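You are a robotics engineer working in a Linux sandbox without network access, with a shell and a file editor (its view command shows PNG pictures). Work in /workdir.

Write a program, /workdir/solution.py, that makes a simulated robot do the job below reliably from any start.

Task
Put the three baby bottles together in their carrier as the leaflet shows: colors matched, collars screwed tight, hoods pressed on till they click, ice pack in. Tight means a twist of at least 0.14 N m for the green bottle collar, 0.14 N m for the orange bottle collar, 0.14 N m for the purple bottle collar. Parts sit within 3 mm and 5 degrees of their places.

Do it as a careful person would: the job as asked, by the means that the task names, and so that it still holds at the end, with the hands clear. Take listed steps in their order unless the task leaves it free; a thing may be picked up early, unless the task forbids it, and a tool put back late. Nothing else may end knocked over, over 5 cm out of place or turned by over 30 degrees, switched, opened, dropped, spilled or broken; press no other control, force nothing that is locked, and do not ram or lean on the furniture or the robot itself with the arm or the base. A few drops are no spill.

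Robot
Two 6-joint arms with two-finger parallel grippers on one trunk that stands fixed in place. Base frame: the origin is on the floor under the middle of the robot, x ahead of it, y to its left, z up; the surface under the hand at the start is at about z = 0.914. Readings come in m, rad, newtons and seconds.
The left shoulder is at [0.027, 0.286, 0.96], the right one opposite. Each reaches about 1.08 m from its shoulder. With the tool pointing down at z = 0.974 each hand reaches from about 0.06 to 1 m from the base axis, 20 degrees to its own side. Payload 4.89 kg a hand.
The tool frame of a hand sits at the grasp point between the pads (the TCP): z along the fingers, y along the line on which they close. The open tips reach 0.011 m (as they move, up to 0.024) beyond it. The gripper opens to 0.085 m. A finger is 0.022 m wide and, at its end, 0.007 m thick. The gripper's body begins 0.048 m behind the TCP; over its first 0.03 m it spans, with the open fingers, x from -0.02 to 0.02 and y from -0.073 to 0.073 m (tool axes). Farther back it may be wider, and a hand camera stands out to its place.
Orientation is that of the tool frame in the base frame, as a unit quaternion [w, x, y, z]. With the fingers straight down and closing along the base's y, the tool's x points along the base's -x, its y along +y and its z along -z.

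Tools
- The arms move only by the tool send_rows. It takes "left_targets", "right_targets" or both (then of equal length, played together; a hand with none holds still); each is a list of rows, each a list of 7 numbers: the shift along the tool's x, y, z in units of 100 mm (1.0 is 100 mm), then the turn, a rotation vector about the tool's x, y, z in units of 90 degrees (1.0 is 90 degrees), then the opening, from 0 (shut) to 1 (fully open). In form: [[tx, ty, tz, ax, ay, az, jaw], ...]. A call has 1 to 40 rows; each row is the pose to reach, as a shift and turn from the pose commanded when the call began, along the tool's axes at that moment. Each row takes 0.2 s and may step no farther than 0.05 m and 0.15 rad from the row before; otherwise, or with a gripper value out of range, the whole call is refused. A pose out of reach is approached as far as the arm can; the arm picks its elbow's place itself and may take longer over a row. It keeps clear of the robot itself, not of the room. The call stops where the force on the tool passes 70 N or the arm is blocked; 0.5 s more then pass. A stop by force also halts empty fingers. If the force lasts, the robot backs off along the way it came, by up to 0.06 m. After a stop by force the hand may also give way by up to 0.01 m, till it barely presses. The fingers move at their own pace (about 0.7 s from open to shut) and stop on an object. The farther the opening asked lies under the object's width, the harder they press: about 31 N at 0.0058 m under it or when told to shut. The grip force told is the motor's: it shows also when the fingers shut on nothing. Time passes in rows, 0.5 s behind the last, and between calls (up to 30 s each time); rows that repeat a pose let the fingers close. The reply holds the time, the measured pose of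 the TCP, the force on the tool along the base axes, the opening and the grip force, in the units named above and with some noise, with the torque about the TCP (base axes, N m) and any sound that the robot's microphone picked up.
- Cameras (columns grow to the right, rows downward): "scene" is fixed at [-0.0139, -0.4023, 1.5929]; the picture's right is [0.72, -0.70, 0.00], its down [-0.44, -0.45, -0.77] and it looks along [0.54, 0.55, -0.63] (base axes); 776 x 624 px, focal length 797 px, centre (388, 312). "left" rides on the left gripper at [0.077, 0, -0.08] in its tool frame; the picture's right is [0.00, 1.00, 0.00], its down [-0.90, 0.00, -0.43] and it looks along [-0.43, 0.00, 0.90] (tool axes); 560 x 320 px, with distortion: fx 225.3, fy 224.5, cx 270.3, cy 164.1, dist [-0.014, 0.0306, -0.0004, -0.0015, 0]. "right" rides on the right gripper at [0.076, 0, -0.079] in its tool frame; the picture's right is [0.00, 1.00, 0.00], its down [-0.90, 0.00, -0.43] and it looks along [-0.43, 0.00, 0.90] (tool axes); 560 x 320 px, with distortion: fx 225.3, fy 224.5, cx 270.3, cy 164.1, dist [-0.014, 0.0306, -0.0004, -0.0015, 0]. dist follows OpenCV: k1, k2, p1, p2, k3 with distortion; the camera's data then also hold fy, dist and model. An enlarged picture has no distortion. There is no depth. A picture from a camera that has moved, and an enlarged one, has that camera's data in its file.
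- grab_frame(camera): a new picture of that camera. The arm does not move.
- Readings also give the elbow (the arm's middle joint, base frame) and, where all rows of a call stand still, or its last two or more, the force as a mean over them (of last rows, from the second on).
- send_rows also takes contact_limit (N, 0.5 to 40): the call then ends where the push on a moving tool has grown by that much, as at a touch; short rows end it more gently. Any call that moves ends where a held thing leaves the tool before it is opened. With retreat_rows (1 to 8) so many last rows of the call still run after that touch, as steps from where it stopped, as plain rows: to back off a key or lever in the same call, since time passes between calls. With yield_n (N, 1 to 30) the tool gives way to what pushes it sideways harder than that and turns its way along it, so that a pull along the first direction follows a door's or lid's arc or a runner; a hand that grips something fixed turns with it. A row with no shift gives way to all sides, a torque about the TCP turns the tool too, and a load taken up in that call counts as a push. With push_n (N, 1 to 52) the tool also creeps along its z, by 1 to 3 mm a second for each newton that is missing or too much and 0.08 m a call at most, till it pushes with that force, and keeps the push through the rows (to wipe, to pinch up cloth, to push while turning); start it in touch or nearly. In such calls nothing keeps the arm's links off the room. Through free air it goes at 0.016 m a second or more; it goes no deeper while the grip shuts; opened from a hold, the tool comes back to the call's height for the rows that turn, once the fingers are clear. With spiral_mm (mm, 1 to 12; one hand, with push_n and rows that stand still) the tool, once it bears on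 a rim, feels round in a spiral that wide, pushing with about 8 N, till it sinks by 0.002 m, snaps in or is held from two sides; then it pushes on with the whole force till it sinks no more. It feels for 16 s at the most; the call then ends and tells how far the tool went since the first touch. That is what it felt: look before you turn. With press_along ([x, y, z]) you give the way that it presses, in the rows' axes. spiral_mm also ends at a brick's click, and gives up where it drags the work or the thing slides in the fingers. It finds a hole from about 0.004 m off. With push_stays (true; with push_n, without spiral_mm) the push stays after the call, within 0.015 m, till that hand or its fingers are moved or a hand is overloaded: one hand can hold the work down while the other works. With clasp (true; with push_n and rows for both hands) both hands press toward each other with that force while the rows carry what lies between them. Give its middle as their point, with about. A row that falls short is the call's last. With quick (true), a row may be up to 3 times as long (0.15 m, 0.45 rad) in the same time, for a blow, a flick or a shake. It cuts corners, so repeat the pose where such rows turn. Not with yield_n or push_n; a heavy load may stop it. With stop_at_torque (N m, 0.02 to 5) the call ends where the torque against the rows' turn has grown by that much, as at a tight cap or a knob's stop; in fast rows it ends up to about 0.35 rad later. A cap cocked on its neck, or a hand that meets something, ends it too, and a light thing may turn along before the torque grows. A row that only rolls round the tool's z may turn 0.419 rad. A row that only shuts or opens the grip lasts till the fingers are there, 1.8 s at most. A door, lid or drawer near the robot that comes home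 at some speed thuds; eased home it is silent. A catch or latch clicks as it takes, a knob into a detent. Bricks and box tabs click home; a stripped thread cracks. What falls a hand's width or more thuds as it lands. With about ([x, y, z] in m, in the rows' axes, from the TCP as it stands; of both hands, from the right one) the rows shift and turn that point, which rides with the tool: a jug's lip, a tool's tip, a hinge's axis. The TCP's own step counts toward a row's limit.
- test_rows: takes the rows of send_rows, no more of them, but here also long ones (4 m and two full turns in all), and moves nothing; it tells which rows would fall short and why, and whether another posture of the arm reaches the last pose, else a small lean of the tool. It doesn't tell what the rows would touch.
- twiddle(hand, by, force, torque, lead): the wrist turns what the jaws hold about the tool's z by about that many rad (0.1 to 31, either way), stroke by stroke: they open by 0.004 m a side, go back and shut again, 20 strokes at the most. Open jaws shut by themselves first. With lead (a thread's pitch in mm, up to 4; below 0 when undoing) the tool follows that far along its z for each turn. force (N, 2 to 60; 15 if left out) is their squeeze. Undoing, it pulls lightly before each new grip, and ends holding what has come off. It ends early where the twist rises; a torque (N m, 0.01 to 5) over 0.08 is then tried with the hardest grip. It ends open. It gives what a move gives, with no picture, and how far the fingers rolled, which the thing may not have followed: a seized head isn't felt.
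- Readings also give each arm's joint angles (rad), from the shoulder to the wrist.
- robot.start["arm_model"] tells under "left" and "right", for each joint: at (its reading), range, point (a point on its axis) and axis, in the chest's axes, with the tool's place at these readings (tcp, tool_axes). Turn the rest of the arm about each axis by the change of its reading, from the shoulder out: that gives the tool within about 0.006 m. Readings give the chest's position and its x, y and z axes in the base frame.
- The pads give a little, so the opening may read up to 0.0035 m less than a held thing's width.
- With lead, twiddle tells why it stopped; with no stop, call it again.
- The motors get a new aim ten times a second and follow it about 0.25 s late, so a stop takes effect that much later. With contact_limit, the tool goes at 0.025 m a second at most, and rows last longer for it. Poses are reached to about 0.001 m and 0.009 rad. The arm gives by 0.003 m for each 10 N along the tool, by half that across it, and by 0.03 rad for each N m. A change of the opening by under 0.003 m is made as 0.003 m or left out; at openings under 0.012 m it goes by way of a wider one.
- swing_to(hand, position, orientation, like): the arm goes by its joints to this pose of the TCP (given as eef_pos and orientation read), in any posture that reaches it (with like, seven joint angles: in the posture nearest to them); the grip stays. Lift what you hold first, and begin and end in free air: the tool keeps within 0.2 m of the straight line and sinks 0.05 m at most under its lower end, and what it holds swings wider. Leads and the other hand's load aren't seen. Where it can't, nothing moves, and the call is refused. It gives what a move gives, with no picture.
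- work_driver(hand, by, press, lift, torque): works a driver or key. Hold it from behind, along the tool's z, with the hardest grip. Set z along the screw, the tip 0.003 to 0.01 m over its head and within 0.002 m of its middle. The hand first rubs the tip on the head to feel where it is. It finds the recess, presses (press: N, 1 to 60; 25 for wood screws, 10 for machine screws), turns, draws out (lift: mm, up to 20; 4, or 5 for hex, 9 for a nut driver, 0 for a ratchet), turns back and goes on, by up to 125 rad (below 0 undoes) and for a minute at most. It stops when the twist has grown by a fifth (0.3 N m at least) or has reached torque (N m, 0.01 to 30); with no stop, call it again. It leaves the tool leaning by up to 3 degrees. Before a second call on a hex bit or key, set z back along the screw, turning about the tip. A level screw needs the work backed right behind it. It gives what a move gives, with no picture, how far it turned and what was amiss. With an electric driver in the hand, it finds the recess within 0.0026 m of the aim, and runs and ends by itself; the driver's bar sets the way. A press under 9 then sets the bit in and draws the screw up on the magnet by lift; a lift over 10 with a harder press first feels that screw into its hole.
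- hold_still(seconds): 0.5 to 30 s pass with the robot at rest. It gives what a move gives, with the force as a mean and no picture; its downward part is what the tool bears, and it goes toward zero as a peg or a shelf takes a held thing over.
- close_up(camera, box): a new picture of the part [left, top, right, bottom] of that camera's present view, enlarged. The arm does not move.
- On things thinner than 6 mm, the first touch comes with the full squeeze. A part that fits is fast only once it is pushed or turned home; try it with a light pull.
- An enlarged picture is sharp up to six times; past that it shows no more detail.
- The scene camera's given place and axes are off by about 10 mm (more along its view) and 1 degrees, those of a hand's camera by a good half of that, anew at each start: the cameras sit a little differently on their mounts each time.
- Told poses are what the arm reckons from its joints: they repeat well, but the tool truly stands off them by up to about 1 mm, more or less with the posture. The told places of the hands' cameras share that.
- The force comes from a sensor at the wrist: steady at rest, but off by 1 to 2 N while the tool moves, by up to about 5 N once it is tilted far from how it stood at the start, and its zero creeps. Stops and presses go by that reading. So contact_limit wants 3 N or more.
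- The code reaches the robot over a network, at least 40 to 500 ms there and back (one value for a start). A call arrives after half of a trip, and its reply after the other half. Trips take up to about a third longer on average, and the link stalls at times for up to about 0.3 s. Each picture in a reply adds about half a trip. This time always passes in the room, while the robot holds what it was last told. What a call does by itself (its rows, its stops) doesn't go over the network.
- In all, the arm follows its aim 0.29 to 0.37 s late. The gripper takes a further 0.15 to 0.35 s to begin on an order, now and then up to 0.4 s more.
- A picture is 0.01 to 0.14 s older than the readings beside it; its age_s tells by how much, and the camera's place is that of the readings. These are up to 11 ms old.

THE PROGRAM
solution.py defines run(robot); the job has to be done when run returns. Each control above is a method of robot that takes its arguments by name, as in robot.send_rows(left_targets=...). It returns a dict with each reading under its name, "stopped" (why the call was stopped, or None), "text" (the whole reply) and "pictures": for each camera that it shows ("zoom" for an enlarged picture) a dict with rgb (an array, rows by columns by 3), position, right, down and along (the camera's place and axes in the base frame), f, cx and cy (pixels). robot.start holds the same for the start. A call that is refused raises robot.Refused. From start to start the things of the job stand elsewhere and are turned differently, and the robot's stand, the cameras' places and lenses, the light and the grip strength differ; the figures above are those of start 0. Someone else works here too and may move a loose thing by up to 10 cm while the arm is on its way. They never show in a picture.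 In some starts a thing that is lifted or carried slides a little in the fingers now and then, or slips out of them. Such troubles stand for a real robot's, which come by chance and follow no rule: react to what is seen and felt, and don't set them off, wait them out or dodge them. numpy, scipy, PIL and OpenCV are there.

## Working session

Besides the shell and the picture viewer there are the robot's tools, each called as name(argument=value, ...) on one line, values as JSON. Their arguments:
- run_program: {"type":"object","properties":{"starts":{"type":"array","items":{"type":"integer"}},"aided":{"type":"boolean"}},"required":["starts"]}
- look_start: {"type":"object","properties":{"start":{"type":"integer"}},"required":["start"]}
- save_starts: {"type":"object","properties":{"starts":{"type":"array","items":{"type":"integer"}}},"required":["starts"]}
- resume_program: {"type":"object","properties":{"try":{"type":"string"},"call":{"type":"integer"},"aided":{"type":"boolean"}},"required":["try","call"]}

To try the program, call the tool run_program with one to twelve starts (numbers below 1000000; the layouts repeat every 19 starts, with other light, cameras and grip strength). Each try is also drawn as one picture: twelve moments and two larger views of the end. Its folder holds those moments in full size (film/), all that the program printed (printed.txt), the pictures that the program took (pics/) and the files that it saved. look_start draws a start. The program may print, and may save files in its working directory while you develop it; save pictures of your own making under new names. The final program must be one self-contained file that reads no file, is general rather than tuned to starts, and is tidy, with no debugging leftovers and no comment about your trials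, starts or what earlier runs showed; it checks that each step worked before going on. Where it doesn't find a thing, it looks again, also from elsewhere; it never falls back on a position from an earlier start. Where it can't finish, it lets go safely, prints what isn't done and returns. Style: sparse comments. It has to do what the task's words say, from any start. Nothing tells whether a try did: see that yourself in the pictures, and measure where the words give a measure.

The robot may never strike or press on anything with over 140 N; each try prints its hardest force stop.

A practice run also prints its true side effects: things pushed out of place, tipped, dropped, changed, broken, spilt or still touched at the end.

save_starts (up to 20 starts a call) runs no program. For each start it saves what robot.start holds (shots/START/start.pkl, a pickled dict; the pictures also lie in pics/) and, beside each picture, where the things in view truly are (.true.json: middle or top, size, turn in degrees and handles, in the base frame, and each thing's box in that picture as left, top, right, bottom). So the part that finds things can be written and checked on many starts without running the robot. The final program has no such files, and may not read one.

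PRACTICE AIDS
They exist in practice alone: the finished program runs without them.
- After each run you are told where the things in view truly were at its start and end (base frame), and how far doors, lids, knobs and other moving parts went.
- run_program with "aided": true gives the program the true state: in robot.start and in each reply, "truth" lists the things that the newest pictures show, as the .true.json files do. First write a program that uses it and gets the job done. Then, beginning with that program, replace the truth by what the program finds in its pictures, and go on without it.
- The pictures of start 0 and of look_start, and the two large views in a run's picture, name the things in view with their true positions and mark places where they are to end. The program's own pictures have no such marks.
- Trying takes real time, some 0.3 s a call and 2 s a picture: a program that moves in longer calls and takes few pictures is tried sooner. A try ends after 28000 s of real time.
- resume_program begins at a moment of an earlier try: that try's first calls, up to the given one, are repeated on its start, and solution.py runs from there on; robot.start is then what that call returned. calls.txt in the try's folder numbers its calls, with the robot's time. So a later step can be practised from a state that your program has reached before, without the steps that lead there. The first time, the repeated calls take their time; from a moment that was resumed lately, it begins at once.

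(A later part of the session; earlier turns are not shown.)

```bash
cd /workdir; cat src/d_world.py
```

```text
@dataclass(frozen=True)
class Kind:
    width: float  # between the pads
    opening: float  # to pass round it
    tips: tuple  # heights over its foot where the fingertips may end
    entry: float  # height of its foot before it meets anything in the carrier
    seat: float  # height of its foot once it is set in place
    slack: float  # how far above that it may seem to come to rest
    trust: float  # the least score at which it counts as seen
    firm: float  # the least score at which it counts as unmoved in the fingers
    tilts: tuple  # degrees at which it can lie


KINDS = {
    "bottle": Kind(0.051, 0.075, (0.055, 0.02), 0.950, 0.920, 0.008, 0.18, 0.3, (90, 180)),
    "vent": Kind(0.0148, 0.046, (0.0885,), 1.030, 0.945, 0.003, 0.45, 0, (81,)),
    "nipple": Kind(0.0245, 0.050, (0.004,), 1.044, 1.032, 0.003, 0.36, 0, (109,)),
    "collar": Kind(0.044, 0.062, (0.001, -0.005), 1.073, 1.025, 0.003, 0.45, 0.4, (90, 180)),
    "hood": Kind(0.043, 0.062, (0.003, -0.004), 1.073, 1.0364, 0.0015, 0.45, 0.2, (90, 112, 180)),
    "ice pack": Kind(0.0195, 0.038, (0.055,), 1.035, 0.919, 0.008, 0.4, 0.57, (90,)),
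    "carrier": Kind(0, 0, (), 0, TABLE, 0, 0.33, 0, ()),
}
CARRIER_TOP = 0.950
RACK_FLOOR = 0.928
SAFE_AREA = np.array([[0.385, -0.31], [0.655, 0.51]])  # well within the edges of the worktop
CELL = 0.002
MARGINS = ((0, 9.0), (2, 2.0), (4, 0.8), (7, 0.3))  # in cells, with the cost of coming closer


@dataclass(eq=False)
class Part:
    kind: str
    colour: str
    well: str = ""
    body: Body = None
    lost: bool = True
    handled: bool = False
    placed: bool = False
    sunk: float = 0.0

    def __post_init__(self):
        self.spec = KINDS[self.kind]
        self.shape = shape_of(self.kind, self.colour)

    def __str__(self):
        return f"{self.well} {self.kind}".strip()

    def showing(self, body):
        """The body without what a rack or a bottle hides of it."""
        hidden = self.kind == "vent" and body.tilt < 0.4
        return Body(self.shape[2 * hidden:], body.pos, body.rot)

    def rests(self, tipped):
        if self.kind == "carrier":
            return resting(self.shape, headings(18))
        if self.kind == "ice pack":
            ways = [np.eye(3)] + [turn([np.pi / 2, 0, 0]), turn([0, np.pi / 2, 0])] * tipped
            return resting(self.shape, [heading @ way for way in ways for heading in headings(10, np.pi)])
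        bodies = resting(self.shape, [np.eye(3)], RACK_FLOOR if self.kind == "vent" else TABLE)
        ways = [heading @ turn([0, np.radians(tilt), 0]) for tilt in self.spec.tilts * tipped
                for heading in headings(1 if tilt == 180 else 16)]
        return [self.showing(body) for body in bodies + resting(self.shape, ways)]

    def freedom(self, body):
        turns = self.kind in ("carrier", "ice pack") or 0.2 < body.tilt < 3
        return sliding(0.02, 0.3 * turns)

    def tidied(self, body):
        """The whole body, with a level y axis if it is round."""
        axis = body.rot[:, 2]
        if self.kind in ("carrier", "ice pack"):
            return Body(self.shape, body.pos, body.rot, body.score)
        rot = turn(np.arctan2(axis[1], axis[0]) * UP) @ turn([0, body.tilt, 0])
        return Body(self.shape, body.pos, rot, body.score)

    def grips(self):
        """Ways to hold it: cost, tool pose and width."""
        body, width = self.body, self.spec.width
        if self.kind == "ice pack":
            yield from self.pack_grips()
            return
        pitches = np.radians([0, -10, 10, -20] if body.tilt < 0.1 else np.arange(-170, 21, 5))
        sides = np.arange(24) * np.pi / 12 if abs(np.sin(body.tilt)) < 0.5 else (0, np.pi)
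        for side, pitch, tips, bite in product(sides, pitches, self.spec.tips, (0.014, 0.008, 0.004)):
            rot = body.rot @ down(side, pitch)
            if rot[2, 2] < -0.7 and (pitch or bite == 0.008):
                point = body.at(UP * (tips + bite * abs(np.cos(pitch)) + 0.011 * abs(np.sin(pitch))))
                cost = 3 * abs(pitch) - 30 * bite + (tips != self.spec.tips[0])
                yield cost, point - (fingertip(width) - bite) * rot[:, 2], rot, width
        if body.tilt > 1 and self.kind != "vent":
            yield from self.pinches()

    def pinches(self):
        """Holds that only serve to lift it out of a tight spot."""
        points = np.concatenate(self.body.hulls())
        tips = max(points[:, 2].min() + 0.003, points[:, 2].max() - 0.036)
        for heading in headings(24):
            low, high = (points @ heading).min(0), (points @ heading).max(0)
            width = high[1] - low[1]
            if width < 0.075:
                slant = abs(np.prod(self.body.rot[:, 2] @ heading[:, :2]))
                pos = at_height(heading @ (low + high) / 2, tips + fingertip(width))
                yield 10 + 4 * slant, pos, heading @ down(), width

    def pack_grips(self):
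        """Standing, it is held near one end, so that the hand passes between two hoods."""
        body, width = self.body, self.spec.width
        flat = abs(body.rot[2, 1]) > 0.7
        if body.tilt < 0.3:
            for rot in (body.rot @ down(), body.rot @ down(np.pi)):
                yield 0, body.middle + 0.039 * rot[:, 0] - (0.0175 + fingertip(width)) * rot[:, 2], rot, width
            return
        width = 0.0745 if flat else width
        for side, pitch, out, bite in product((1, -1), (0.25, 0.35, 0.45, 0.55), (0.02, 0.035), (0.006, 0.003, 0)):
            across = side * body.rot[:, 2 if flat else 1]
            rot = down(np.arctan2(across[1], across[0]) - np.pi / 2, pitch)
            ahead = unit(at_height(rot[:, 2], 0))
            point = body.middle - out * ahead if flat else body.middle + out * UP - 0.015 * ahead
            top_down = ahead @ body.rot[:, 2] > 0.5
            yield 1 - pitch - 30 * bite + 4 * top_down, point - (fingertip(width) - bite) * rot[:, 2], rot, width

    def stances(self, closing):
        """Directions in its own frame that may point up when it is put down, each with a cost."""
        if self.kind == "ice pack":
            ways = (0, UP), (6, np.eye(3)[0]), (6, -np.eye(3)[0])
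            return [(cost, top) for cost, top in ways if abs(top @ closing) < 0.5]
        lying = [(8, self.body.rot[2])] * bool(self.body.tilt > 1)
        if self.kind == "vent":
            return lying
        slants = (0, 0.1) if self.kind == "bottle" else (0, 0.15, 0.3)
        tilts = [(3 * slant, slant) for slant in slants] + [(6, np.radians(self.spec.tilts[0]))]
        return [(cost, turn(sign * tilt * closing) @ UP) for cost, tilt in tilts for sign in (1, -1)] + lying


def cells(points):
    return ((points[..., :2] - WORK_AREA[0]) / CELL).astype(np.int32)


def under(heights, points):
    column, row = np.clip(cells(points), 0, np.array(heights.shape[::-1]) - 1).T
    return heights[row, column]


def disc(radius):
    return cv2.getStructuringElement(cv2.MORPH_ELLIPSE, (2 * radius + 1,) * 2)


@cache
def hand_points(opening):
    """Points all over the hand while it opens from a hold."""
    body = np.concatenate([circle(0.038, z)[::2] for z in (-0.078, -0.3)]) * [1, 1.13, 1]
    camera = np.array(list(product((0.03, 0.098), (-0.022, 0.022), (-0.065, -0.105))))
    hulls = finger_hulls(opening) + finger_hulls(opening - 0.008) + [body, camera]
    pairs = np.array([pair for hull in hulls for pair in combinations(hull, 2)])
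    return np.linspace(pairs[:, 0], pairs[:, 1], 9).reshape(-1, 3)


class World:
    """What is known of the things on the worktop."""

    def __init__(self):
        self.carrier = Part("carrier", "orange")
        self.parts = [Part("bottle", well, well) for well in reversed(COLOURS)]  # the far well is filled first
        self.parts += [Part(kind, {"vent": "teal", "nipple": "pale"}.get(kind, well), well)
                       for kind in ("vent", "nipple", "collar", "hood") for well in COLOURS]
        self.parts.append(Part("ice pack", "blue"))
        self.plane = grid(*WORK_AREA, CELL, TABLE)
        self.rack = Body([], np.zeros(3), np.eye(3))
        self.leaflet = np.zeros(self.plane.shape[:2], np.float32)

    def part(self, kind, well):
        return next(part for part in self.parts if (part.kind, part.well) == (kind, well))

    def seat(self, part):
        carrier = self.carrier.body
        spot = [0.078 * (COLOURS.index(part.well) - 1), -0.016] if part.well else [0, 0.0465]
        return Body(part.shape, at_height(carrier.at(np.r_[spot, 0]), part.spec.seat - part.sunk), carrier.rot)

    def bodies(self, but=()):
        return [(part, self.seat(part) if part.placed else part.body) for part in [self.carrier] + self.parts
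                if part not in but and (part.placed or not part.lost)]

    def covers(self):
        return [hull for part in self.parts if part.placed for hull in self.seat(part).hulls()]

    def beneath(self, part, body):
        """The carrier and the placed parts under a body, if that is over the part's place."""
        if part is self.carrier or self.carrier.lost or norm((self.seat(part).middle - body.middle)[:2]) > 0.025:
            return []
        return [self.carrier] + [other for other in self.parts if other.placed and other.well == part.well]

    def in_place(self, part):
        seat = self.seat(part)
        off = part.body.middle - seat.middle
        return norm(off[:2]) < 0.004 and abs(off[2]) < 0.006 and part.body.tilt < 0.12

    def clashes(self, part, body):
        """Whether a body would stand where another thing does."""
        others = self.bodies(but=[part] + self.beneath(part, body))
        hulls = [hull for _, other in others for hull in other.hulls()] + self.rack.hulls() * (part.kind != "vent")
        heights = np.maximum(self.heights(hulls), self.leaflet)
        return sample(heights, cells(body.middle)) > body.lowest + 0.008

    def askew(self, part, views):
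        """Bodies that sit crooked or high on a part's place."""
        seat = part.showing(self.seat(part))
        twists = [np.r_[lift * UP, heading @ [0, 0.15, 0]] for lift in (0.005, 0.015, 0.03) for heading in headings(4)]
        freedom = loose(0.003, 0.1, 0.1 * (part.kind == "ice pack"))
        return [examine(seat.moved(twist, seat.middle), views, freedom) for twist in twists]

    def identify(self, part, views, tipped=False):
        """Look for a part in some views; True if it was found."""
        rests = part.rests(tipped)
        if tipped and part is not self.carrier:
            rests += [Body(rest.shape, rest.pos + (CARRIER_TOP - TABLE) * UP, rest.rot) for rest in rests]
        bodies = search(rests, part.colour, views, part.freedom, 40 if tipped else 14)
        if part.body and self.beneath(part, part.body):
            bodies += self.askew(part, views)
        doubt = 0 if part.handled else 0.06  # per radian of tilt
        for body in sorted(bodies, key=lambda body: doubt * body.tilt - body.score):
            plain = body.score > max(part.spec.trust, 0.33 * (body.tilt > 1))
            if plain and (part is self.carrier or not self.clashes(part, body)):
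                fallen = part.handled and not self.beneath(part, body)
                if fallen and part.kind == "ice pack":
                    body = right_way_up(body, views, lettering, 0)
                if fallen and part.kind == "collar" and np.sin(body.tilt) < 0.2:
                    body = right_way_up(body, views, hole, 0.15)
                part.body, part.lost = part.tidied(body), False
                return True
        return False

    def note_rack(self):
        feet = [part.body.pos for part in self.parts if part.kind == "vent" and not part.lost and part.body.tilt < 0.4]
        if len(feet) > 1:
            first, last = max(combinations(feet, 2), key=lambda pair: norm(pair[0] - pair[1]))
            heading = turn(np.arctan2(*(last - first)[1::-1]) * UP)
            shape = [block("pale", (-90, 90), (-27, 27), (0, 100))]
            self.rack = Body(shape, at_height((first + last) / 2, TABLE), heading)

    def way_out(self, body):
        """The shift that frees a body which lies partly under the rack."""
        if not self.rack.shape:
            return np.zeros(3)
        along, across, up = np.concatenate(body.within(self.rack.pos, self.rack.rot).hulls()).T
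        side = np.sign(across.mean())
        inside = np.abs(along).min() < 0.09 and up.min() < 0.03
        return inside * max(0.035 - (side * across).min(), 0) * side * self.rack.rot[:, 1]

    def way_in(self, part, middle, points):
        """The level shift that takes a part, with some points round it, farthest from the near and left edges."""
        crowding = self.crowding([part])
        enough = 0.16 if part.kind == "ice pack" else 0.06  # the pack would tumble far

        def worth(shift):
            depth = np.array([middle[0] + shift[0] - SAFE_AREA[0, 0], SAFE_AREA[1, 1] - middle[1] - shift[1]])
            lack = norm(np.maximum(enough - depth, 0))
            return -lack - 0.3 * norm(shift) - 0.02 * min(crowding(points + shift), 1)

        paths = (np.outer(np.arange(0.02, 0.25, 0.01), heading[0]) for heading in headings(24)[:7])
        free = [shift for path in paths for shift in takewhile(lambda shift: crowding(points + shift) < 1, path)]
        return max([np.zeros(3)] + free, key=worth)

    def note_leaflet(self, views):
        """The largest patch of the worktop that is hidden in all views lies under the leaning leaflet."""
        seen = [view.sees(self.plane) for view in views]
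        bare = [mask & (sample(view.map("worktop"), view.project(self.plane)) > 0.5) for view, mask in zip(views, seen)]
        known = (cv2.dilate(self.relief(), disc(14)) > 0) | (self.plane[..., 1] < -0.42)
        hidden = (np.any(seen, 0) & ~np.any(bare, 0) & ~known).astype(np.uint8)
        hidden = cv2.morphologyEx(cv2.morphologyEx(hidden, cv2.MORPH_OPEN, disc(3)), cv2.MORPH_CLOSE, disc(5))
        count, labels, stats, _ = cv2.connectedComponentsWithStats(hidden)
        if count > 1:
            patch = self.plane[labels == 1 + np.argmax(stats[1:, cv2.CC_STAT_AREA])]
            cv2.fillConvexPoly(self.leaflet, cv2.convexHull(cells(patch)), 1.0)
            self.leaflet *= TABLE + np.minimum(0.02 + 1.8 * CELL * np.cumsum(self.leaflet, 1), 0.24)

    def heights(self, hulls):
        heights = np.zeros_like(self.leaflet)
        for hull in sorted(hulls, key=lambda hull: hull[:, 2].max()):
            cv2.fillConvexPoly(heights, cv2.convexHull(cells(hull)), float(hull[:, 2].max()))
        return heights

    def relief(self, but=()):
        """How high things stand over each cell of the worktop."""
        hulls = [hull for _, body in self.bodies(but) for hull in body.hulls()]
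        return np.maximum(self.heights(hulls + self.rack.hulls()), self.leaflet)

    def crowding(self, but):
        """A function that rates how close some points come to the things around; the lowest may brush them."""
        relief = self.relief(but)
        reliefs = [(cv2.dilate(relief, disc(margin)), cost) for margin, cost in MARGINS]

        def cost_of(points):
            lowest = points[:, 2].min()
            if lowest < TABLE + 0.0003 or np.any(under(relief, points) > np.maximum(points[:, 2], lowest + 0.035)):
                return np.inf
            return next((cost for heights, cost in reliefs if np.any(under(heights, points) > points[:, 2])), 0.0)
        return cost_of

    def free_spots(self, near, but):
        """Roomy places on the worktop, the handiest first."""
        room = cv2.distanceTransform((self.relief(but) == 0).astype(np.uint8), cv2.DIST_L2, 5)[::15, ::15] * CELL
        spots = self.plane[::15, ::15]
        cost = norm(spots - near) - 6 * np.minimum(room, 0.085)
        roomy = (room > 0.045) & np.all((spots[..., :2] > SAFE_AREA[0]) & (spots[..., :2] < SAFE_AREA[1]), -1)
        return spots[roomy][np.argsort(cost[roomy])]
```

```bash
cd /workdir; sed -n 1,300p src/e_job.py
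```

```text
HOVER = 0.07 * UP
TWIST = 0.19
SWING_SPOT = np.array([0.42, 0.3, 1.25])
WAITING = np.array([0.45, -0.14, 1.15]), down(0.6)
ZONES = {"left": np.array([0.49, 0.38, 0]), "right": np.array([0.49, -0.06, 0])}
# Place, yaw, pitch and roll of the views that are taken round a spot.
SURVEY = (((0, 0, 1.24), 0, 0, 0), ((0.02, 0.03, 1.2), 1.4, 0, 0), ((-0.04, -0.09, 1.18), 0.2, 0, -0.35),
          ((0.02, -0.02, 1.21), -1.4, 0, 0), ((-0.04, 0.06, 1.19), -0.2, -0.15, 0.35))


def yaw_of(rot):
    return np.arctan2(-rot[0, 1], rot[1, 1])


class Job:
    def __init__(self, robot):
        self.rig = Rig(robot)
        self.left, self.right = Arm(self.rig, "left"), Arm(self.rig, "right")
        self.world = World()
        self.undone = {}

    def use(self, arm):
        (self.right if arm is self.left else self.left).park()
        return arm

    def arm_for(self, point):
        return self.use(self.left if point[1] > 0.18 else self.right)

    def arms_for(self, part, point):
        """Both arms; first one that reaches straight over the part's place, else the one on the point's side."""
        over = at_height(self.world.seat(part).pos, 1.11)
        arms = (self.left, self.right) if point[1] > 0.18 else (self.right, self.left)
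        return sorted(arms, key=lambda arm: not arm.reaches(over, self.facing()))

    def facing(self, yaw=0.0):
        """Pointing down, with the camera over the carrier's labels."""
        return down(yaw_of(self.world.carrier.body.rot) + np.pi / 2 + yaw)

    # Looking

    def look_round(self, arm, spot):
        views = []
        spot = at_height(np.clip(spot, [0.42, -0.52, 0], [0.62, 0.5, 0]), 0)
        for place, *angles in SURVEY:
            arm.travel(spot + place, down(*angles), place[2])
            views.append(arm.look())
        return views

    def survey(self):
        pictures = self.rig.robot.start["pictures"]
        first = {arm: arm.view(pictures[arm.side]) for arm in (self.right, self.left)}
        views = []
        for arm, view in first.items():
            own = [view] + self.look_round(self.use(arm), ZONES[arm.side])
            arm.camera = calibrate(own, ZONES[arm.side] + [0.03, -0.04 * (arm is self.left), 0])
            views += [view.adjust(*arm.camera) for view in own]
        world = self.world
        for part in [world.carrier] + world.parts[::-1]:
            world.identify(part, views)
        world.note_rack()
        world.note_leaflet(views)
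        if world.carrier.lost:
            self.seek(world.carrier)

    def seek(self, part, arm=None):
        """Look round where a part was last, then all over the worktop."""
        part.lost = True
        spots = [np.array([0.5, y, 0]) for y in (0.18, 0.42, -0.06, -0.28, -0.5)]
        if part.body is not None:
            spots = [part.body.middle] + sorted(spots, key=lambda spot: norm(spot - part.body.pos))
        for spot in spots:
            if arm is None or arm.sign * spot[1] > -0.2:
                if self.world.identify(part, self.look_round(arm or self.arm_for(spot), spot), tipped=True):
                    return
        raise DeadEnd(f"the {part} was not found")

    def follow(self, part, arm):
        """Measure a loose part anew; how far it is from where it was thought to be, or None if it is gone."""
        if arm.rot[2, 2] > -0.92:  # the camera would look too flatly along the worktop
            return 0.0
        view = arm.look()
        body = part.showing(part.body)
        near = fit(body, [view], 0.1 * part.freedom(body), body.middle, reaches=(4, 3, 2))
        seen = fit(body, [view], part.freedom(body), body.middle)
        if advantage(seen, near, view) < 0.25:
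            seen = near
        if seen.score > 0.65 * part.spec.trust and worktop_share(seen, [view]) < 0.6:
            part.body = part.tidied(seen)
            return norm(seen.middle - body.middle) + 0.03 * norm(turn_between(body.rot, seen.rot))
        glare = part.colour == "pale" and worktop_share(body, [view]) < 0.2
        return 0.0 if glare else None

    def follow_carrier(self, arm, view):
        """Measure the carrier anew; False if it was not where it had been."""
        carrier, before = self.world.carrier, self.world.carrier.body
        seen = fit(before, [view], sliding(0.01, 0.1), covers=self.world.covers())
        if seen.score < carrier.spec.trust:
            self.seek(carrier, arm)
            return False
        carrier.body = seen
        return norm(seen.pos - before.pos) < 0.008

    def locate(self, part, view):
        """Where the axis of a placed part is."""
        play = 0.001 if part.kind == "bottle" else 0.002
        return fit(self.world.seat(part), [view], sliding(play), reaches=(4, 3, 2)).pos

    def target(self, part, view, guide="bottle"):
        """Where a part belongs; what goes on a bottle follows that bottle or its collar."""
        seat = self.world.seat(part)
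        if part.kind not in ("bottle", "ice pack"):
            seat.pos = at_height(self.locate(self.world.part(guide, part.well), view), seat.pos[2])
        return seat

    def measure_hold(self, arm, view, wary):
        """Find out how the part sits in the fingers; when wary, less evidence will do to show that it has slid."""
        self.check_hold(arm)
        across, closing, along = arm.rot.T
        pads, view.covers = arm.pos + 0.012 * along, []
        shifts = np.c_[[0.002 * closing, 0.001 * UP, 0.002 * across], np.zeros((3, 3))]
        freedom = np.vstack([shifts * [[1], [1], [0.15]], np.r_[0, 0, 0, 0.05 * closing]])
        best = before = arm.caught.carried(arm.pos, arm.rot)
        steady = fit(before, [view], freedom[:2], reaches=(4, 3, 2))
        lead = 0.2 if wary else 0.45
        for drop, swing in product(np.arange(0, 0.026, 0.005), (0, -0.15, 0.15, -0.3, 0.3)):
            guess = steady.moved(np.r_[-drop * UP, swing * closing], pads)
            slid = fit(guess, [view], freedom[:3 + bool(swing)], pads, reaches=(4, 2))
            gain = advantage(slid, steady, view) - 0.35 * bool(swing)
            if gain > lead and (swing or before.pos[2] - slid.pos[2] > arm.part.spec.slack + 0.0015):
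                best, lead = slid, gain
        seen = fit(best, [view], shifts[::2], reaches=(4, 3, 2))
        arm.caught, arm.held = best.within(arm.pos, arm.rot), seen.within(arm.pos, arm.rot)
        view.covers = seen.hulls()
        return seen.score

    # Handling

    def check_hold(self, arm):
        if arm.read("grasp_force") < 3 or arm.gap < arm.opening + 0.0015:
            raise Trouble(f"the {arm.part} is not in the hand")

    def choose(self, arm, options, but, crowded=False):
        """The cheapest of some (cost, pos, rot, opening, ...) that the arm reaches with room for the hand."""
        crowding = self.world.crowding(but)
        best, least = None, 40
        for cost, pos, rot, opening, *rest in sorted(options, key=lambda option: option[0]):
            if cost >= least:
                break
            cost += 0 if crowded else crowding(pos + hand_points(opening) @ rot.T)
            if cost < least and arm.reaches(pos, rot) and arm.reaches(pos + 0.012 * UP, rot):
                cost += 5 * crowding(arm.links(pos, rot))
                if cost < least and arm.clears_body(pos, rot):
                    best, least = (pos, rot, opening, *rest), cost
        return best

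    def plan_grip(self, arm, part, barred):
        """The best grip; one is dearer for each time that the hand met something from that side."""
        own, choices = np.concatenate(part.body.hulls()), []
        for cost, pos, rot, width in part.grips():
            cost += 0.4 * abs(yaw_of(rot)) + 4 * sum(rot[:, 0] @ other[:, 0] > 0.5 for other in barred)
            local = (own - pos) @ rot
            if not np.any((local[:, 2] < -0.046) & (np.abs(local[:, 0]) < 0.03)):
                span = max(width, 2 * np.abs(local[local[:, 2] < fingertip(width), 1]).max(initial=0) - 0.002)
                for extra, opening in ((0, max(part.spec.opening, span + 0.015)), (2.5, span + 0.008)):
                    choices.append((cost + extra, pos, rot, min(opening, 0.085), width))
        return self.choose(arm, choices, [part] + self.world.beneath(part, part.body))

    def take(self, part):
        """Grip a part, looking at it from above and again between the fingers."""
        barred = []
        for attempt in range(7):
            if part.lost:
                self.seek(part)
            plans = ((arm, self.plan_grip(arm, part, barred)) for arm in self.arms_for(part, part.body.pos))
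            arm, grip = next((plan for plan in plans if plan[1]), (None, None))
            if arm is None:
                raise DeadEnd(f"there is no room to grip the {part}")
            pos, rot, opening, width = grip
            hold = part.body.within(pos, rot)
            self.use(arm).opening = opening
            arm.travel(at_height(pos, CLEAR), rot, CLEAR)
            if not arm.descend(pos + HOVER, rot):
                barred.append(rot)
                continue
            shift = self.follow(part, arm)
            part.lost = shift is None
            if part.lost or shift > 0.012:
                continue
            pos, rot = hold.frame_for(part.body)
            arm.settle(pos + HOVER, arm.lean(pos + HOVER, rot))
            if not arm.descend(pos, rot):
                barred.append(rot)
                arm.grip(opening + 0.008)  # it may be wedged between the fingers
                part.lost = True
                continue
            shift = self.follow(part, arm)
            part.lost = shift is None and attempt < 2  # later on, the grip has to tell
            if part.lost or (shift or 0) > 0.004:
                continue
            part.lost = part.handled = True
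            if self.squeeze(arm, width, fallen=part.body.tilt > 1):
                hold.pos = hold.pos + (part.body.within(arm.pos, arm.rot).middle - hold.middle) * [1, 0, 1]
                arm.part, arm.caught, arm.held = part, hold, hold
                return arm
            barred.append(rot)
            arm.grip(opening)
        raise DeadEnd(f"the {part} could not be gripped")

    def squeeze(self, arm, width, fallen):
        """Close on a thing of some width; one that has fallen over may turn between the fingers first."""
        for give in (0, 0.005, 0.01, 0.015) if fallen else (0,):
            arm.grip(max(width - give - SQUEEZE, 0.004))
            if arm.read("grasp_force") > 3 and arm.gap > arm.opening + 0.0025:
                return arm.gap < width + 0.0035
        return False

    def draw_clear(self, arm):
        """Draw a part out from under the rack and in from the worktop's edges before it is lifted."""
        part, floor = arm.part, arm.pos[2]
        if part.body.lowest > TABLE + 0.003:
            return
        shift = self.world.way_out(arm.load)
        if norm(shift) > 0.005:
            arm.feel(at_height(arm.pos, floor + 0.006))
            arm.feel(arm.pos + shift)
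        for _ in range(2):
            start = at_height(arm.pos, floor + 0.012)
            shift = self.world.way_in(part, arm.load.middle, arm.points(start, arm.rot))
            if not shift.any() or arm.feel(start) or arm.feel(start + shift):
                return

    def carry_height(self, arm, pos, rot):
        """The least height at which the arm and its load get over to a pose, well clear of everything."""
        relief = cv2.dilate(np.maximum(self.world.relief([arm.part]), TABLE + 0.025), disc(9))
        needs = [z + (under(relief, points) - points[:, 2]).max() + 0.025 for z, points in arm.sweep(pos, rot)]
        return np.clip(max(needs), pos[2], 1.22)

    def lift(self, arm, goal):
        """Lift the held part as high as it takes to get to a goal, and see how it sits in the fingers."""
        arm.rise(self.carry_height(arm, *arm.held.frame_for(goal)))
        arm.rows(np.zeros((1, 6)))
        return self.measure_hold(arm, arm.look(), wary=arm.part.body.tilt > 0.2)

    def carry(self, arm, goal):
        pos, rot = arm.held.frame_for(goal)
        near = norm((pos - arm.pos)[:2]) < 0.02 and norm(turn_between(arm.rot, rot)) < 0.5
        arm.travel(pos, rot, 0 if near else self.carry_height(arm, pos, rot))

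    def lower(self, arm, pos, rot, limit=5):
        """Lower the held part till it bears; how far above pos that was."""
        if not arm.reaches(arm.pos, rot):
            arm.feel(pos + 0.012 * UP, arm.lean(pos + 0.012 * UP, rot))
        arm.feel(pos - 0.014 * UP, rot, limit)
        self.check_hold(arm)
        return arm.pos[2] - pos[2]

    def release(self, arm):
        if arm.held is not None:
            arm.part.body = arm.load
        arm.part = arm.held = None
        arm.grip(arm.opening + RELEASE)

    def set_down(self, arm):
        """Put the held part down as nearly upright as the grip allows, or else back where it was."""
        part = arm.part
        spots = self.world.free_spots((arm.load.middle + self.world.seat(part).middle) / 2, [part])[:8]
        opening = arm.opening + RELEASE
        options = [(12, *arm.held.frame_for(part.body), opening, part.body)]
        for cost, top in part.stances(arm.held.rot[1]):
            stance = Rotation.align_vectors([UP], [top])[0].as_matrix()
            rests = resting(part.shape, [heading @ stance for heading in headings(12)])
            for rest, (rank, spot) in product(rests, enumerate(spots)):
                body = Body(part.shape, rest.pos + at_height(spot - rest.middle, 0), rest.rot)
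                pos, rot = arm.held.frame_for(body)
                if rot[2, 2] < -0.2:
                    effort = 0.1 * rank + 0.4 * abs(yaw_of(rot)) * (rot[2, 2] < -0.9) - arm.outward(pos, rot)
                    options.append((cost + effort, pos, rot, opening, body))
        choice = self.choose(arm, options, [part])
        if choice is None:
            raise Trouble(f"there is no room to put the {part} down")
        body = choice[3]
        self.lift(arm, body.raised(0.05))
        self.carry(arm, body.raised(0.05))
        self.measure_hold(arm, arm.look(), wary=True)
        pos, rot = arm.held.frame_for(body)
        arm.move(pos + 0.035 * UP, rot, step=0.02)
        self.lower(arm, pos, rot)
        self.release(arm)
        arm.move(arm.pos + HOVER, rot, step=0.015, rest=1)

    def plan_seat(self, arm, seat):
        part = arm.part
        options = []
        for heading in headings(2 if part.kind == "ice pack" else 24):
            body = Body(seat.shape, seat.pos, seat.rot @ heading)
            pos, rot = arm.held.frame_for(body)
            cost = 0.5 * abs(wrap(yaw_of(rot) - yaw_of(self.facing()))) + 0.02 * norm(turn_between(arm.rot, rot))
            options.append((cost - 1.5 * arm.outward(pos, rot), pos, rot, arm.opening + RELEASE, body))
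        choice = self.choose(arm, options, [part] + self.world.beneath(part, seat), crowded=part.kind == "ice pack")
        if choice is None:
```

```bash
cd /workdir; sed -n 300,580p src/e_job.py
```

```text
        if choice is None:
            raise Trouble(f"the hand cannot bring the {part} to its place")
        return choice[3].within(seat.pos, seat.rot)

    def insert(self, arm, choosy):
        """Bring the held part over its place, line it up by eye and lower it in."""
        part, spec = arm.part, arm.part.spec
        seat = self.world.seat(part)
        guide = "collar" if part.kind == "hood" else "bottle"
        way = self.plan_seat(arm, seat)
        entry = spec.entry - spec.seat
        if self.lift(arm, way.carried(seat.pos, seat.rot).raised(entry + 0.025)) < spec.firm and choosy:
            raise Trouble(f"the {part} has shifted in the fingers")
        for attempt in range(4):
            for height in (entry + 0.025, entry + 0.01):
                self.carry(arm, way.carried(seat.pos, seat.rot).raised(height))
                view = arm.look()
                self.measure_hold(arm, view, wary=attempt > 0)
                steady = self.follow_carrier(arm, view)
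                seat = self.target(part, view, guide) if steady else self.world.seat(part)
            if not steady:
                continue
            pos, rot = arm.held.frame_for(way.carried(seat.pos, seat.rot))
            over = pos + (entry + 0.004) * UP
            arm.settle(over, arm.lean(over, rot))
            short = self.lower(arm, pos, rot)
            if short > spec.slack:
                short = self.lower(arm, pos, rot, limit=9)
            if short > spec.slack and rot[2, 2] < -0.95:
                arm.rows(np.zeros((3, 6)), push_n=8, spiral_mm=4)
                short = self.lower(arm, at_height(arm.pos, pos[2]), arm.rot)
            if -0.012 < short < spec.slack + 0.0025:
                self.release(arm)
                return
            arm.rise(over[2] + 0.006)
        raise Trouble(f"the {part} did not go into its place")

    def confirm(self, arm, part):
        """Draw back and see that the part has stayed in its place."""
        spot, facing = (arm.pos, arm.rot) if part.kind == "ice pack" else (self.world.seat(part).pos, self.facing())
        height = 1.115 if arm.rot[2, 2] < -0.95 else 1.14
        arm.travel(at_height(spot, height), facing, height)
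        view = arm.look()
        self.follow_carrier(arm, view)
        part.placed = self.seated(part, self.target(part, view), view)
        if not part.placed:
            raise Trouble(f"the {part} did not stay in its place")

    def seated(self, part, seat, view):
        if part.kind == "nipple":  # it is hard to see on the bottle, but it hides the vent
            return sample(view.map("teal"), view.project(seat.at(np.outer([0.001, 0.011], UP)))).max() < 0.5
        if part.kind == "ice pack":  # caught on the rim, it would stick out of this outline
            outline = Polygon(view, seat.at(block("", (-61, 61), (-16, 16), (31, 75))[1])).samples()[0]
            if sample(view.map("blue") * view.map("open"), view.project(outline)).mean() > 0.03:
                return False
        seen = fit(part.showing(seat), [view], sliding(0.003), reaches=(5, 3, 2))
        return seen.score > 0.6 * part.spec.trust and norm(seen.pos - seat.pos) < 0.0035

    def install(self, part):
        """Bring a part to its place, starting over if it gets away."""
        if part.sunk:  # a collar on its thread would bring the bottle along
            return
        part.lost, part.placed = part.lost or part.placed, False
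        self.rig.clicked = False
        for attempt in range(8):
            try:
                if part.lost:
                    self.seek(part)
                    part.placed = self.world.in_place(part)
                    if part.placed:
                        return
                arm = self.take(part)
                self.draw_clear(arm)
                if -arm.held.rot[2, 2] > (0.5 if part.kind == "vent" else 0.9):
                    self.insert(arm, choosy=attempt < 2 and part.body.tilt < 0.2)
                    self.confirm(arm, part)
                    return
                self.set_down(arm)
            except DeadEnd:
                raise
            except Trouble as trouble:
                print(f"{part}: {trouble}")
            finally:
                self.let_go()
        raise Trouble("it could not be put in its place")

    def let_go(self):
        """Put down whatever is still held, and note where a fallen part was last."""
        for arm in (self.left, self.right):
            if arm.held is not None:
                try:
                    self.rig.call("hold_still", seconds=1.5)
                    self.check_hold(arm)
                    self.set_down(arm)
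                except Trouble:
                    self.release(arm)

    # Collars and hoods

    def run_down(self, collar):
        """Spin a collar down its thread till it bears."""
        arm = self.use(self.arms_for(collar, collar.body.pos)[0])
        grip = at_height(self.over_bottle(arm, collar), 1.046)
        arm.move(grip, self.facing(), step=0.02)
        turned = 0.0
        for _ in range(7):
            arm.roll(arm.sign * arm.joints[5] - 2.5)
            arm.settle(grip, down(yaw_of(arm.rot)))
            arm.grip(collar.spec.width - SQUEEZE)
            gripped, before = abs(arm.gap - collar.spec.width) < 0.003, arm.joints[5]
            bears = gripped and arm.roll(5, rate=0.15, push_n=9, stop_at_torque=0.07)["stopped"]
            turned += abs(arm.joints[5] - before)
            collar.sunk = 0.005 * (turned > 3)
            arm.grip(0.058)
            arm.go(grip)
            if turned > (9 if bears else 17) or not gripped:
                break
        arm.roll(arm.sign * arm.joints[5])
        arm.rise(1.11)
        if not gripped:
            raise Trouble("it is not on its bottle")

    def over_bottle(self, arm, part):
        """Hover over a part's bottle and return where its axis is."""
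        arm.opening = 0.06
        for _ in range(3):
            arm.travel(at_height(self.world.seat(part).pos, 1.11), self.facing(), 1.11)
            view = arm.look()
            if self.follow_carrier(arm, view):
                return self.target(part, view).pos
        raise Trouble("the carrier keeps moving")

    def hold_bottle(self, well):
        """Take a bottle in the left hand, from the front, so that it cannot spin."""
        arm, bottle = self.left, self.world.part("bottle", well)
        options = []
        for skew in (0, 0.1, -0.1):
            rot = level(yaw_of(self.facing(skew)), 0.1)
            low = at_height(self.world.seat(bottle).pos, 0.98) - 0.008 * rot[:, 2]
            lower = arm.chain.solve(low, rot, [0.4, 0, 2.2, 0.6, -2, 0])
            upper = None if lower is None else arm.chain.solve(low + 0.16 * UP, rot, lower)
            if upper is not None:
                wrist_bend = min(abs(np.sin(lower[4])), abs(np.sin(upper[4])), 0.6)
                options.append((wrist_bend - 0.3 * abs(skew), low, rot, upper))
        if not options:
            raise Trouble("its bottle cannot be held")
        _, low, rot, joints = max(options, key=lambda option: option[0])
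        arm.opening = 0.064
        if arm.joints[4] > 0:
            self.use(arm).travel(SWING_SPOT, down(), SWING_SPOT[2])
            arm.swing(low + 0.21 * UP, rot, joints)
        if not arm.go(low + 0.16 * UP, rot) or arm.feel(low, rot, limit=8):
            raise Trouble("the hand did not get round its bottle")
        arm.grip(0)
        if abs(arm.gap - bottle.spec.width) > 0.004:
            raise Trouble("its bottle was not caught")

    def leave_bottle(self):
        if self.left.pos[2] < 1.13:
            self.left.grip(0.064)
            self.left.go(at_height(self.left.pos, 1.14), step=0.02)

    def stand_down(self):
        arm = self.left
        if arm.joints[4] < 0:
            self.leave_bottle()
            arm.go(at_height(arm.pos, 1.19))
            arm.swing(SWING_SPOT, down(), arm.chain.home)

    def tighten(self, collar):
        for again in range(3):
            try:
                if again:
                    self.stand_down()
                    self.over_bottle(self.use(self.right), collar)
                self.right.travel(*WAITING, 1.15)
                self.hold_bottle(collar.well)
                self.twist(self.right, collar)
                return
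            except DeadEnd:
                raise
            except Trouble as trouble:
                print(f"{collar}: {trouble}")
            finally:
                self.right.grip(0.06)
                self.right.travel(*WAITING, 1.15)
                self.leave_bottle()
        raise Trouble("it did not come tight")

    def twist(self, arm, collar):
        """Turn a collar in small steps till the wrist feels the twist that is wanted."""
        arm.opening = 0.06
        arm.travel(at_height(self.world.seat(collar).pos, 1.11), self.facing(1.3), 1.11)
        axis = at_height(self.locate(collar, arm.look()), 1.031)
        ways = (self.facing(1.3) @ turn([0, -pitch, 0]) for pitch in np.arange(0, 0.31, 0.05))
        rot = next((way for way in ways if arm.reaches(axis - 0.012 * way[:, 2], way)), None)
        if rot is None:
            raise Trouble("it is out of reach")
        pos = axis - 0.012 * rot[:, 2]
        arm.move(pos + 0.025 * UP, rot, step=0.02)
        if arm.feel(pos, rot) and arm.pos[2] > pos[2] + 0.004:
            raise Trouble("the hand did not get round it")
        for _ in range(9):
            idle = np.mean([arm.rows(np.zeros((2, 6)))["right_wrist_torque"][2] for _ in range(2)])
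            arm.grip(0)
            if abs(arm.gap - collar.spec.width) > 0.004:
                raise Trouble("it was not caught")
            twists = [0.0]
            while wrap(yaw_of(rot) - yaw_of(arm.rot)) < 0.8 and len(twists) < 30:
                step = 0.04 if len(twists) > 3 and max(twists) < 0.1 else 0.02
                arm.go(rot=turn(-step * UP) @ arm.rot)
                twists.append(arm.read("wrist_torque")[2] - idle)
                if np.mean(twists[-2:]) > TWIST or twists[-1] > TWIST + 0.03:
                    return
            arm.grip(0.06)
            arm.settle(pos, rot)
        raise DeadEnd("it keeps turning")

    def press(self, hood):
        """Push a hood down with the shut fingers till it clicks."""
        arm = self.use(self.arms_for(hood, hood.body.pos)[0])
        facing = self.facing()
        top = at_height(self.world.seat(hood).pos, 1.099)
        arm.travel(top + 0.02 * UP, facing, top[2] + 0.02)
        arm.grip(0)
        arm.feel(top, facing, limit=4)
        for force in (20, 35, 50):
            arm.rows(np.zeros((8, 6)), push_n=force)
            if self.rig.clicked:
                break
        arm.rise(CLEAR)
        if not self.rig.clicked:
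            raise Trouble("it did not click")

    # The whole job

    def stage(self, kind, *steps):
        """Do some steps on each part of a kind; one that fails gets a second turn after the others."""
        broken = {part.well for part in self.undone}
        waiting = [part for part in self.world.parts if part.kind == kind and part.well not in broken]
        for part in waiting + waiting:
            if part in waiting:
                try:
                    for step in steps:
                        step(part)
                    waiting.remove(part)
                    self.undone.pop(part, None)
                except Trouble as trouble:
                    self.undone[part] = trouble

    def assemble(self):
        self.survey()
        for kind in ("bottle", "vent", "nipple"):
            self.stage(kind, self.install)
        self.stage("collar", self.install, self.run_down)
        self.stage("collar", self.tighten)
        self.stand_down()
        self.stage("hood", self.install, self.press)
        self.stage("ice pack", self.install)

    def finish(self):
        self.let_go()
        self.stand_down()
        self.left.park()
        self.right.park()


def run(robot):
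    job = Job(robot)
    for work in (job.assemble, job.finish):
        try:
            work()
        except Exception as trouble:  # whatever went wrong, the hands still let go and draw back
            print(f"Stopped: {trouble!r}")
    for part in job.world.parts:
        if part in job.undone or not part.placed:
            print(f"Not done: {part} ({job.undone.get(part, 'not reached')})")
```

```bash
cd /workdir; python dev/odd.py 028_start74 80 | tail -42 | cut -c1-260; cat runs/028_start74/printed.txt | tail -20; cat dev/odd.py
```

```text
== 028_start74
  181.4 #129 take green vent left gap 0.0152 19.7 yaw 0.01 lean 1
  218.6 #157 take orange vent left gap 0.0152 30.4 yaw 0.00 lean 1
  912.4 #555 lower short 3.3 yaw -0.00 F [-0.6 -1.1 1.7] <green hood
  913.7 #556 lower short 3.2 yaw 0.00 F [-0.1 -1. 1.2] <green hood
  931.0 #557 ! send_rows rows<insert<install None ['the right tool went since the first touch: [-0.0001, 0.0008, -0.0001]']
  983.6 #588 ! send_rows rows<go<move stopped in row 8 (right hand): the held thing left the tool ['heard: thud']
  1003.6 #602 identify orange hood True [546.6 80.4 934.9] tilt 112 score 0.90 err [ 0.6 0.4 -0.1] tt 112
  1023.9 #613 take orange hood right gap 0.042 18.3 yaw -0.22 lean 23
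  1030.0 #619 mh [ 5. 0.7 20.3] pitch 135.0 0.63 err [ 0.2 0.9 -0.2] tt 112 <orange hood
  1037.4 #625 mh [ 2.2 -0.1 24.5] pitch 135.0 0.73 err [ 0.4 1. -5. ] tt 89 <orange hood
  1041.5 #627 lower short -4.4 yaw -2.30 F [-1.7 -1.2 0.1] <orange hood
  1045.0 #629 set_down [ 600.6 43.5 1017.8] lean 45
  1067.2 #644 identify orange hood True [617.1 63.2 934.9] tilt 112 score 0.87 err [1.1 0.2 0.9] tt 110
  1088.3 #653 take orange hood right gap 0.0411 17.9 yaw -2.13 lean 32
  1091.5 #657 mh [ 6.9 -0.4 7.1] pitch 80.0 0.37 err [0.2 0.3 0.9] tt 99 <orange hood
  1096.7 #660 ! send_rows rows<go<move stopped in row 4 (right hand): the held thing left the tool []
  1096.7 #660 TROUBLE in set_down stopped in row 4 (right hand): the held thing left the tool
  1103.8 #664 ! send_rows rows<go<move None ['right hand out of reach, approached as far as the arm can: row 2 (row 2: joint 3 at its end (1 is at the shoulder); short by 0
  1121.2 #677 identify orange hood True [545.6 53.8 937.2] tilt 180 score 0.88
  1144.7 #689 take orange hood right gap 0.0407 15.3 yaw 2.61 lean 45
  1150.8 #695 mh [ 2.1 -1.4 10.1] pitch 135.0 0.44 err [0.6 0.9 0.2] tt 180 <orange hood
  1162.3 #701 mh [ 2.1 -0. 11.5] pitch 144.1 0.78 err [-0.1 0.4 -0.7] tt 90 <orange hood
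  1169.9 #705 set_down [ 604.4 51.2 1013.9] lean 54
  1192.7 #720 identify orange hood True [618. 67.3 934.9] tilt 112 score 0.88 err [ 1. 0.3 -0.1] tt 112
  1217.4 #731 take orange hood right gap 0.0416 18.0 yaw -2.02 lean 32
  1220.6 #735 mh [ 6.9 -0.2 6.8] pitch 80.0 0.39 err [ 0.1 0.2 -0. ] tt 100 <orange hood
  1228.3 #741 mh [9. 0.1 4.7] pitch 71.6 0.73 err [ 0.8 -1.6 3.2] tt 8 <orange hood
  1232.2 #743 lower short 4.6 yaw -1.26 F [-2. -1.4 -0.9] <orange hood
  1235.7 #745 set_down [ 613.6 52.9 1009.4] lean 63
  1240.3 #747 ! send_rows rows<go<move None ['right hand out of reach, approached as far as the arm can: row 6 (row 6: joint 3 at its end (1 is at the shoulder); short by 0
  1241.3 #749 ! send_rows rows<go<move None ['right hand out of reach, approached as far as the arm can: row 1 (row 1: joint 3 at its end (1 is at the shoulder); short by 0
  1243.2 #751 ! send_rows rows<go<move None ['right hand out of reach, approached as far as the arm can: row 1 (row 1: joint 3 at its end (1 is at the shoulder); short by 0
  1244.2 #753 ! send_rows rows<go<move None ['right hand out of reach, approached as far as the arm can: row 1 (row 1: joint 3 at its end (1 is at the shoulder); short by 0
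  1246.1 #755 ! send_rows rows<go<move None ['right hand out of reach, approached as far as the arm can: row 1 (row 1: joint 3 at its end (1 is at the shoulder); short by 0
  1247.1 #757 ! send_rows rows<go<move None ['right hand out of reach, approached as far as the arm can: row 1 (row 1: joint 3 at its end (1 is at the shoulder); short by 0
  1317.7 #803 identify orange hood True [615.7 52.8 937.2] tilt 0 score 0.91 err [ 0.7 -0.2 0.1] tt 0
  1419.7 #868 lower short 28.0 yaw 1.57 F [ 1.4 -1.5 1. ] <ice pack
  1420.9 #869 lower short 28.0 yaw 1.57 F [ 1.4 -1.5 1. ] <ice pack
  1426.3 #870 ! send_rows rows<insert<install stopped in row 3 (left hand): it sank and bears again, or is held from two sides ['the left tool went since the first touch: [
  tq [.15,.16,.16,.19,.19,.2,.22] [.03,.03,.1,.14,.15,.16,.17,.17,.2,.19,.22] [.12,.13,.14,.15,.17,.17,.18,.19,.21,.21]
orange hood: stopped in row 8 (right hand): the held thing left the tool; the commanded pose is now the measured one
orange hood: stopped in row 4 (right hand): the held thing left the tool; the commanded pose is now the measured one
orange hood: the hand fell short
orange hood: the hand fell short
orange hood: the hand fell short
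real 1782 cpu 42 sim 1441.1 calls 881
import sys,re,glob
for d in sorted(glob.glob(f'/workdir/runs/{sys.argv[1]}*')):
    print('==',d.split('/')[-1]); last=None; k=0; name=''; T=[]
    for l in open(d+'/trace.txt'):
        l=re.sub(r' +',' ',l.strip()).replace('true tilt','tt').replace('measure_hold','mh').replace('; the commanded pose is now the measured one','')
        w=l.split(); odd=True
        if len(w)<3: continue
        e=re.search(r'err \[([^\]]*)\]',l); e=[float(x) for x in e.group(1).split()] if e else [0,0,0]
        big=max(map(abs,e[:2]))>3.5 or abs(e[2])>4
        if w[2]=='follow': odd=big or 'None' in l or float(w[w.index('shift')+1])>3.5
        elif w[2]=='mh': odd=big or abs(float(w[w.index('pitch')+1]))>3
        elif w[2]=='lower': odd=abs(float(w[4]))>3
        elif w[2]=='take': name=' '.join(w[3:5]); odd='lean 0' not in l
        elif w[2]=='confirm': odd=big
        elif w[2]=='follow_carrier': odd=w[3]=='False' or float(w[4])<.43
        elif w[2]=='tighten': T.append(l[l.index('['):].replace(' ','').replace('0.','.')); odd=False
        elif w[2] in('test','roll','run_down','hold_bottle','press','survey') or 'heard: snap' in l: odd=False
        if odd:
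            k+=1
            if k<=int(sys.argv[2]): print(' ',(l+(' <'+name if w[2] in('mh','lower') else ''))[:170])
    print('  tq',*T)
```

```bash
cd /workdir; for s in 124 119 120 115 80; do python dev/odd.py 028_start$s 22 | cut -c1-200; done
```

```text
== 028_start124
  134.3 #78 ! send_rows rows<go<move stopped in row 5 (left hand): the held thing left the tool []
  160.9 #95 identify orange bottle True [605.5 298.7 940.1] tilt 90 score 0.76 err [2.5 0.7 0.1] tt 90
  188.3 #108 take orange bottle left gap 0.052 29.7 yaw 1.27 lean 30
  196.2 #116 mh [14.9 0.8 -1.7] pitch 60.0 0.18 err [0.8 2.3 0.4] tt 90 <orange bottle
  202.5 #119 mh [16.3 -1. -1.7] pitch 60.0 0.48 err [ 1.6 0.2 -1.4] tt 1 <orange bottle
  211.4 #123 set_down [ 396.2 335.6 1023. ] lean 60
  236.8 #138 identify orange bottle False False False
  259.9 #153 identify orange bottle True [401. 330.1 969.2] tilt 0 score 0.23 err [2. 0.1 0.3] tt 0
  764.4 #446 take orange collar right gap 0.0449 32.8 yaw -0.00 lean 1
  786.4 #460 lower short 5.1 yaw 0.00 F [-0.1 -0.8 0.8] <orange collar
  787.9 #461 lower short 4.3 yaw 0.00 F [-0.5 -0.7 0. ] <orange collar
  805.4 #462 ! send_rows rows<insert<install None ['the right tool went since the first touch: [0.0037, 0.0004, -0.0038]']
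  1191.1 #644 mh [2.2 1. 2.1] pitch -0.0 0.44 err [-0.8 1.8 4.3] tt 0 <green hood
  1238.5 #667 follow orange hood shift None 0.92 err [-37. 64.4 0.1] tt 0
  1261.3 #682 identify orange hood True [ 752.7 -242.6 937.2] tilt 0 score 0.92 err [ 0.7 -0.6 0.1] tt 0
  1420.0 #767 mh [-38.5 0.9 52.1] pitch 0.0 0.64 err [ 1.5 -1.1 -7.7] tt 4 <ice pack
  1425.2 #771 mh [-38.1 0.4 52.1] pitch -0.0 0.64 err [ 0.7 -0.9 -7.3] tt 4 <ice pack
  1427.0 #773 mh [-38.1 0.4 52.1] pitch -0.0 0.62 err [ 0.4 -1.4 -7.1] tt 4 <ice pack
  1437.7 #777 lower short 20.1 yaw -1.57 F [-0.9 -0.4 0.9] <ice pack
  1439.1 #778 lower short 20.1 yaw -1.57 F [-0.4 -0.3 0.7] <ice pack
  1458.4 #779 ! send_rows rows<insert<install None ['the left tool went since the first touch: [-0.0039, 0.0039, -0.0048]']
  1459.7 #780 lower short -9.2 yaw -1.51 F [-2.4 -0.2 1. ] <ice pack
  tq [.17,.19,.18,.19,.21,.22] [.15,.15,.16,.18,.18,.2,.2,.21,.23] [.18,.19,.21]
== 028_start119
  360.0 #238 ! send_rows rows<go<move stopped in row 7 (right hand): the held thing left the tool ['heard: thud']
  383.1 #255 identify orange nipple True [452.5 -56. 924.9] tilt 109 score 0.91 err [-0.5 -1. -0.1] tt 108
  408.8 #265 take orange nipple right gap 0.0148 16.5 yaw -1.49 lean 44
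  411.7 #270 mh [ 5.1 -0.1 18.7] pitch 65.0 0.26 err [-0.6 -0.3 0.4] tt 109 <orange nipple
  416.7 #273 mh [ 6.1 0.2 18.7] pitch 65.0 0.17 err [ 0.1 -0.1 0.3] tt 8 <orange nipple
  424.8 #277 set_down [ 399.5 70.9 1011.7] lean 56
  445.1 #289 identify orange nipple True [398.6 86. 934.3] tilt 0 score 0.90 err [-1.4 -0. 0.3] tt 0
  505.5 #325 take purple nipple right gap 0.0247 14.8 yaw 0.01 lean 1
  656.4 #405 follow orange collar shift 17.4 0.82 err [-0.6 0.2 0.2] tt 0
  1261.9 #726 TROUBLE in confirm the ice pack did not stay in its place
  1284.4 #742 identify ice pack True [573.7 192.3 958.1] tilt 3 score 0.80 err [ 1.7 -2.7 1.1] tt 0
  tq [.14,.14,.16,.17,.18,.18,.2] [.17,.17,.18,.19,.21] [.18,.18,.2]
== 028_start120
  322.0 #209 follow green nipple shift 1.1 0.78 err [4.2 0.2 0.3] tt 0
  457.1 #296 follow green collar shift 1.1 0.55 err [ 3.9 -0.3 0.2] tt 0
  463.6 #301 mh [-1.6 0.1 13.7] pitch -0.0 0.61 err [ 4.2 -0.7 -0.6] tt 0 <green collar
  468.6 #305 mh [-0.7 -0.6 13.7] pitch -0.0 0.52 err [ 3.9 0.7 -0.3] tt 0 <green collar
  963.5 #549 take green hood left gap 0.0422 17.5 yaw 0.00 lean 1
  1077.9 #617 ! send_rows rows<go<feel stopped in row 11 (right hand): the held thing left the tool []
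  1081.3 #621 TROUBLE in mh the purple hood is not in the hand
  1105.6 #638 identify purple hood True [ 371.4 -127.4 937.2] tilt 0 score 0.91
  1219.7 #702 lower short 4.4 yaw 1.57 F [-0.7 -0.2 -1.4] <ice pack
  tq [.11,.11,.12,.13,.14,.15,.17,.17,.17,.18,.19,.2] [.12,.12,.12,.13,.15,.15,.18,.17,.19,.21] [.17,.17,.18,.19,.21,.21]
== 028_start115
  302.1 #196 ! send_rows rows<go<feel stopped in row 18 (left hand): the held thing left the tool []
  302.1 #196 TROUBLE in lower the purple vent is not in the hand
  330.2 #211 identify purple vent True [502.4 117.7 995.3] tilt 2 score 0.90 err [-0.6 1.7 1.3] tt 0
  340.9 #215 follow green nipple shift None 0.76 err [-55.9 -22. 0.3] tt 0
  362.4 #230 identify green nipple True [ 550.6 -136.6 934.3] tilt 0 score 0.86 err [0.6 0.4 0.3] tt 0
  tq [.12,.15,.15,.14,.15,.17,.19,.03,.04,.22,.23] [.15,.17,.17,.18,.19,.21] [.12,.12,.13,.13,.15,.16,.17,.16,.18,.19,.2]
== 028_start80
  156.4 #104 ! send_rows rows<go<move stopped in row 3 (left hand): the held thing left the tool []
  179.9 #121 identify green bottle True [546.6 386.9 969.2] tilt 0 score 0.40 err [0.6 0.9 0.3] tt 0
  211.2 #145 lower short 25.9 yaw -0.79 F [-0.4 0.8 1.5] <green bottle
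  212.4 #146 lower short 25.9 yaw -0.79 F [0.3 0.3 0.6] <green bottle
  217.5 #147 ! send_rows rows<insert<install stopped in row 3 (left hand): it sank and bears again, or is held from two sides ['the left tool went since the first touch: [0
  448.8 #305 take purple nipple right gap 0.0248 23.8 yaw 0.00 lean 1
  1093.9 #646 take purple hood right gap 0.0421 19.1 yaw -0.00 lean 1
  tq [.12,.13,.13,.14,.17,.18,.19,.18,.22,.22] [.19,.18,.2,.22] [.11,.12,.14,.15,.16,.18,.19,.18,.2,.21]
```

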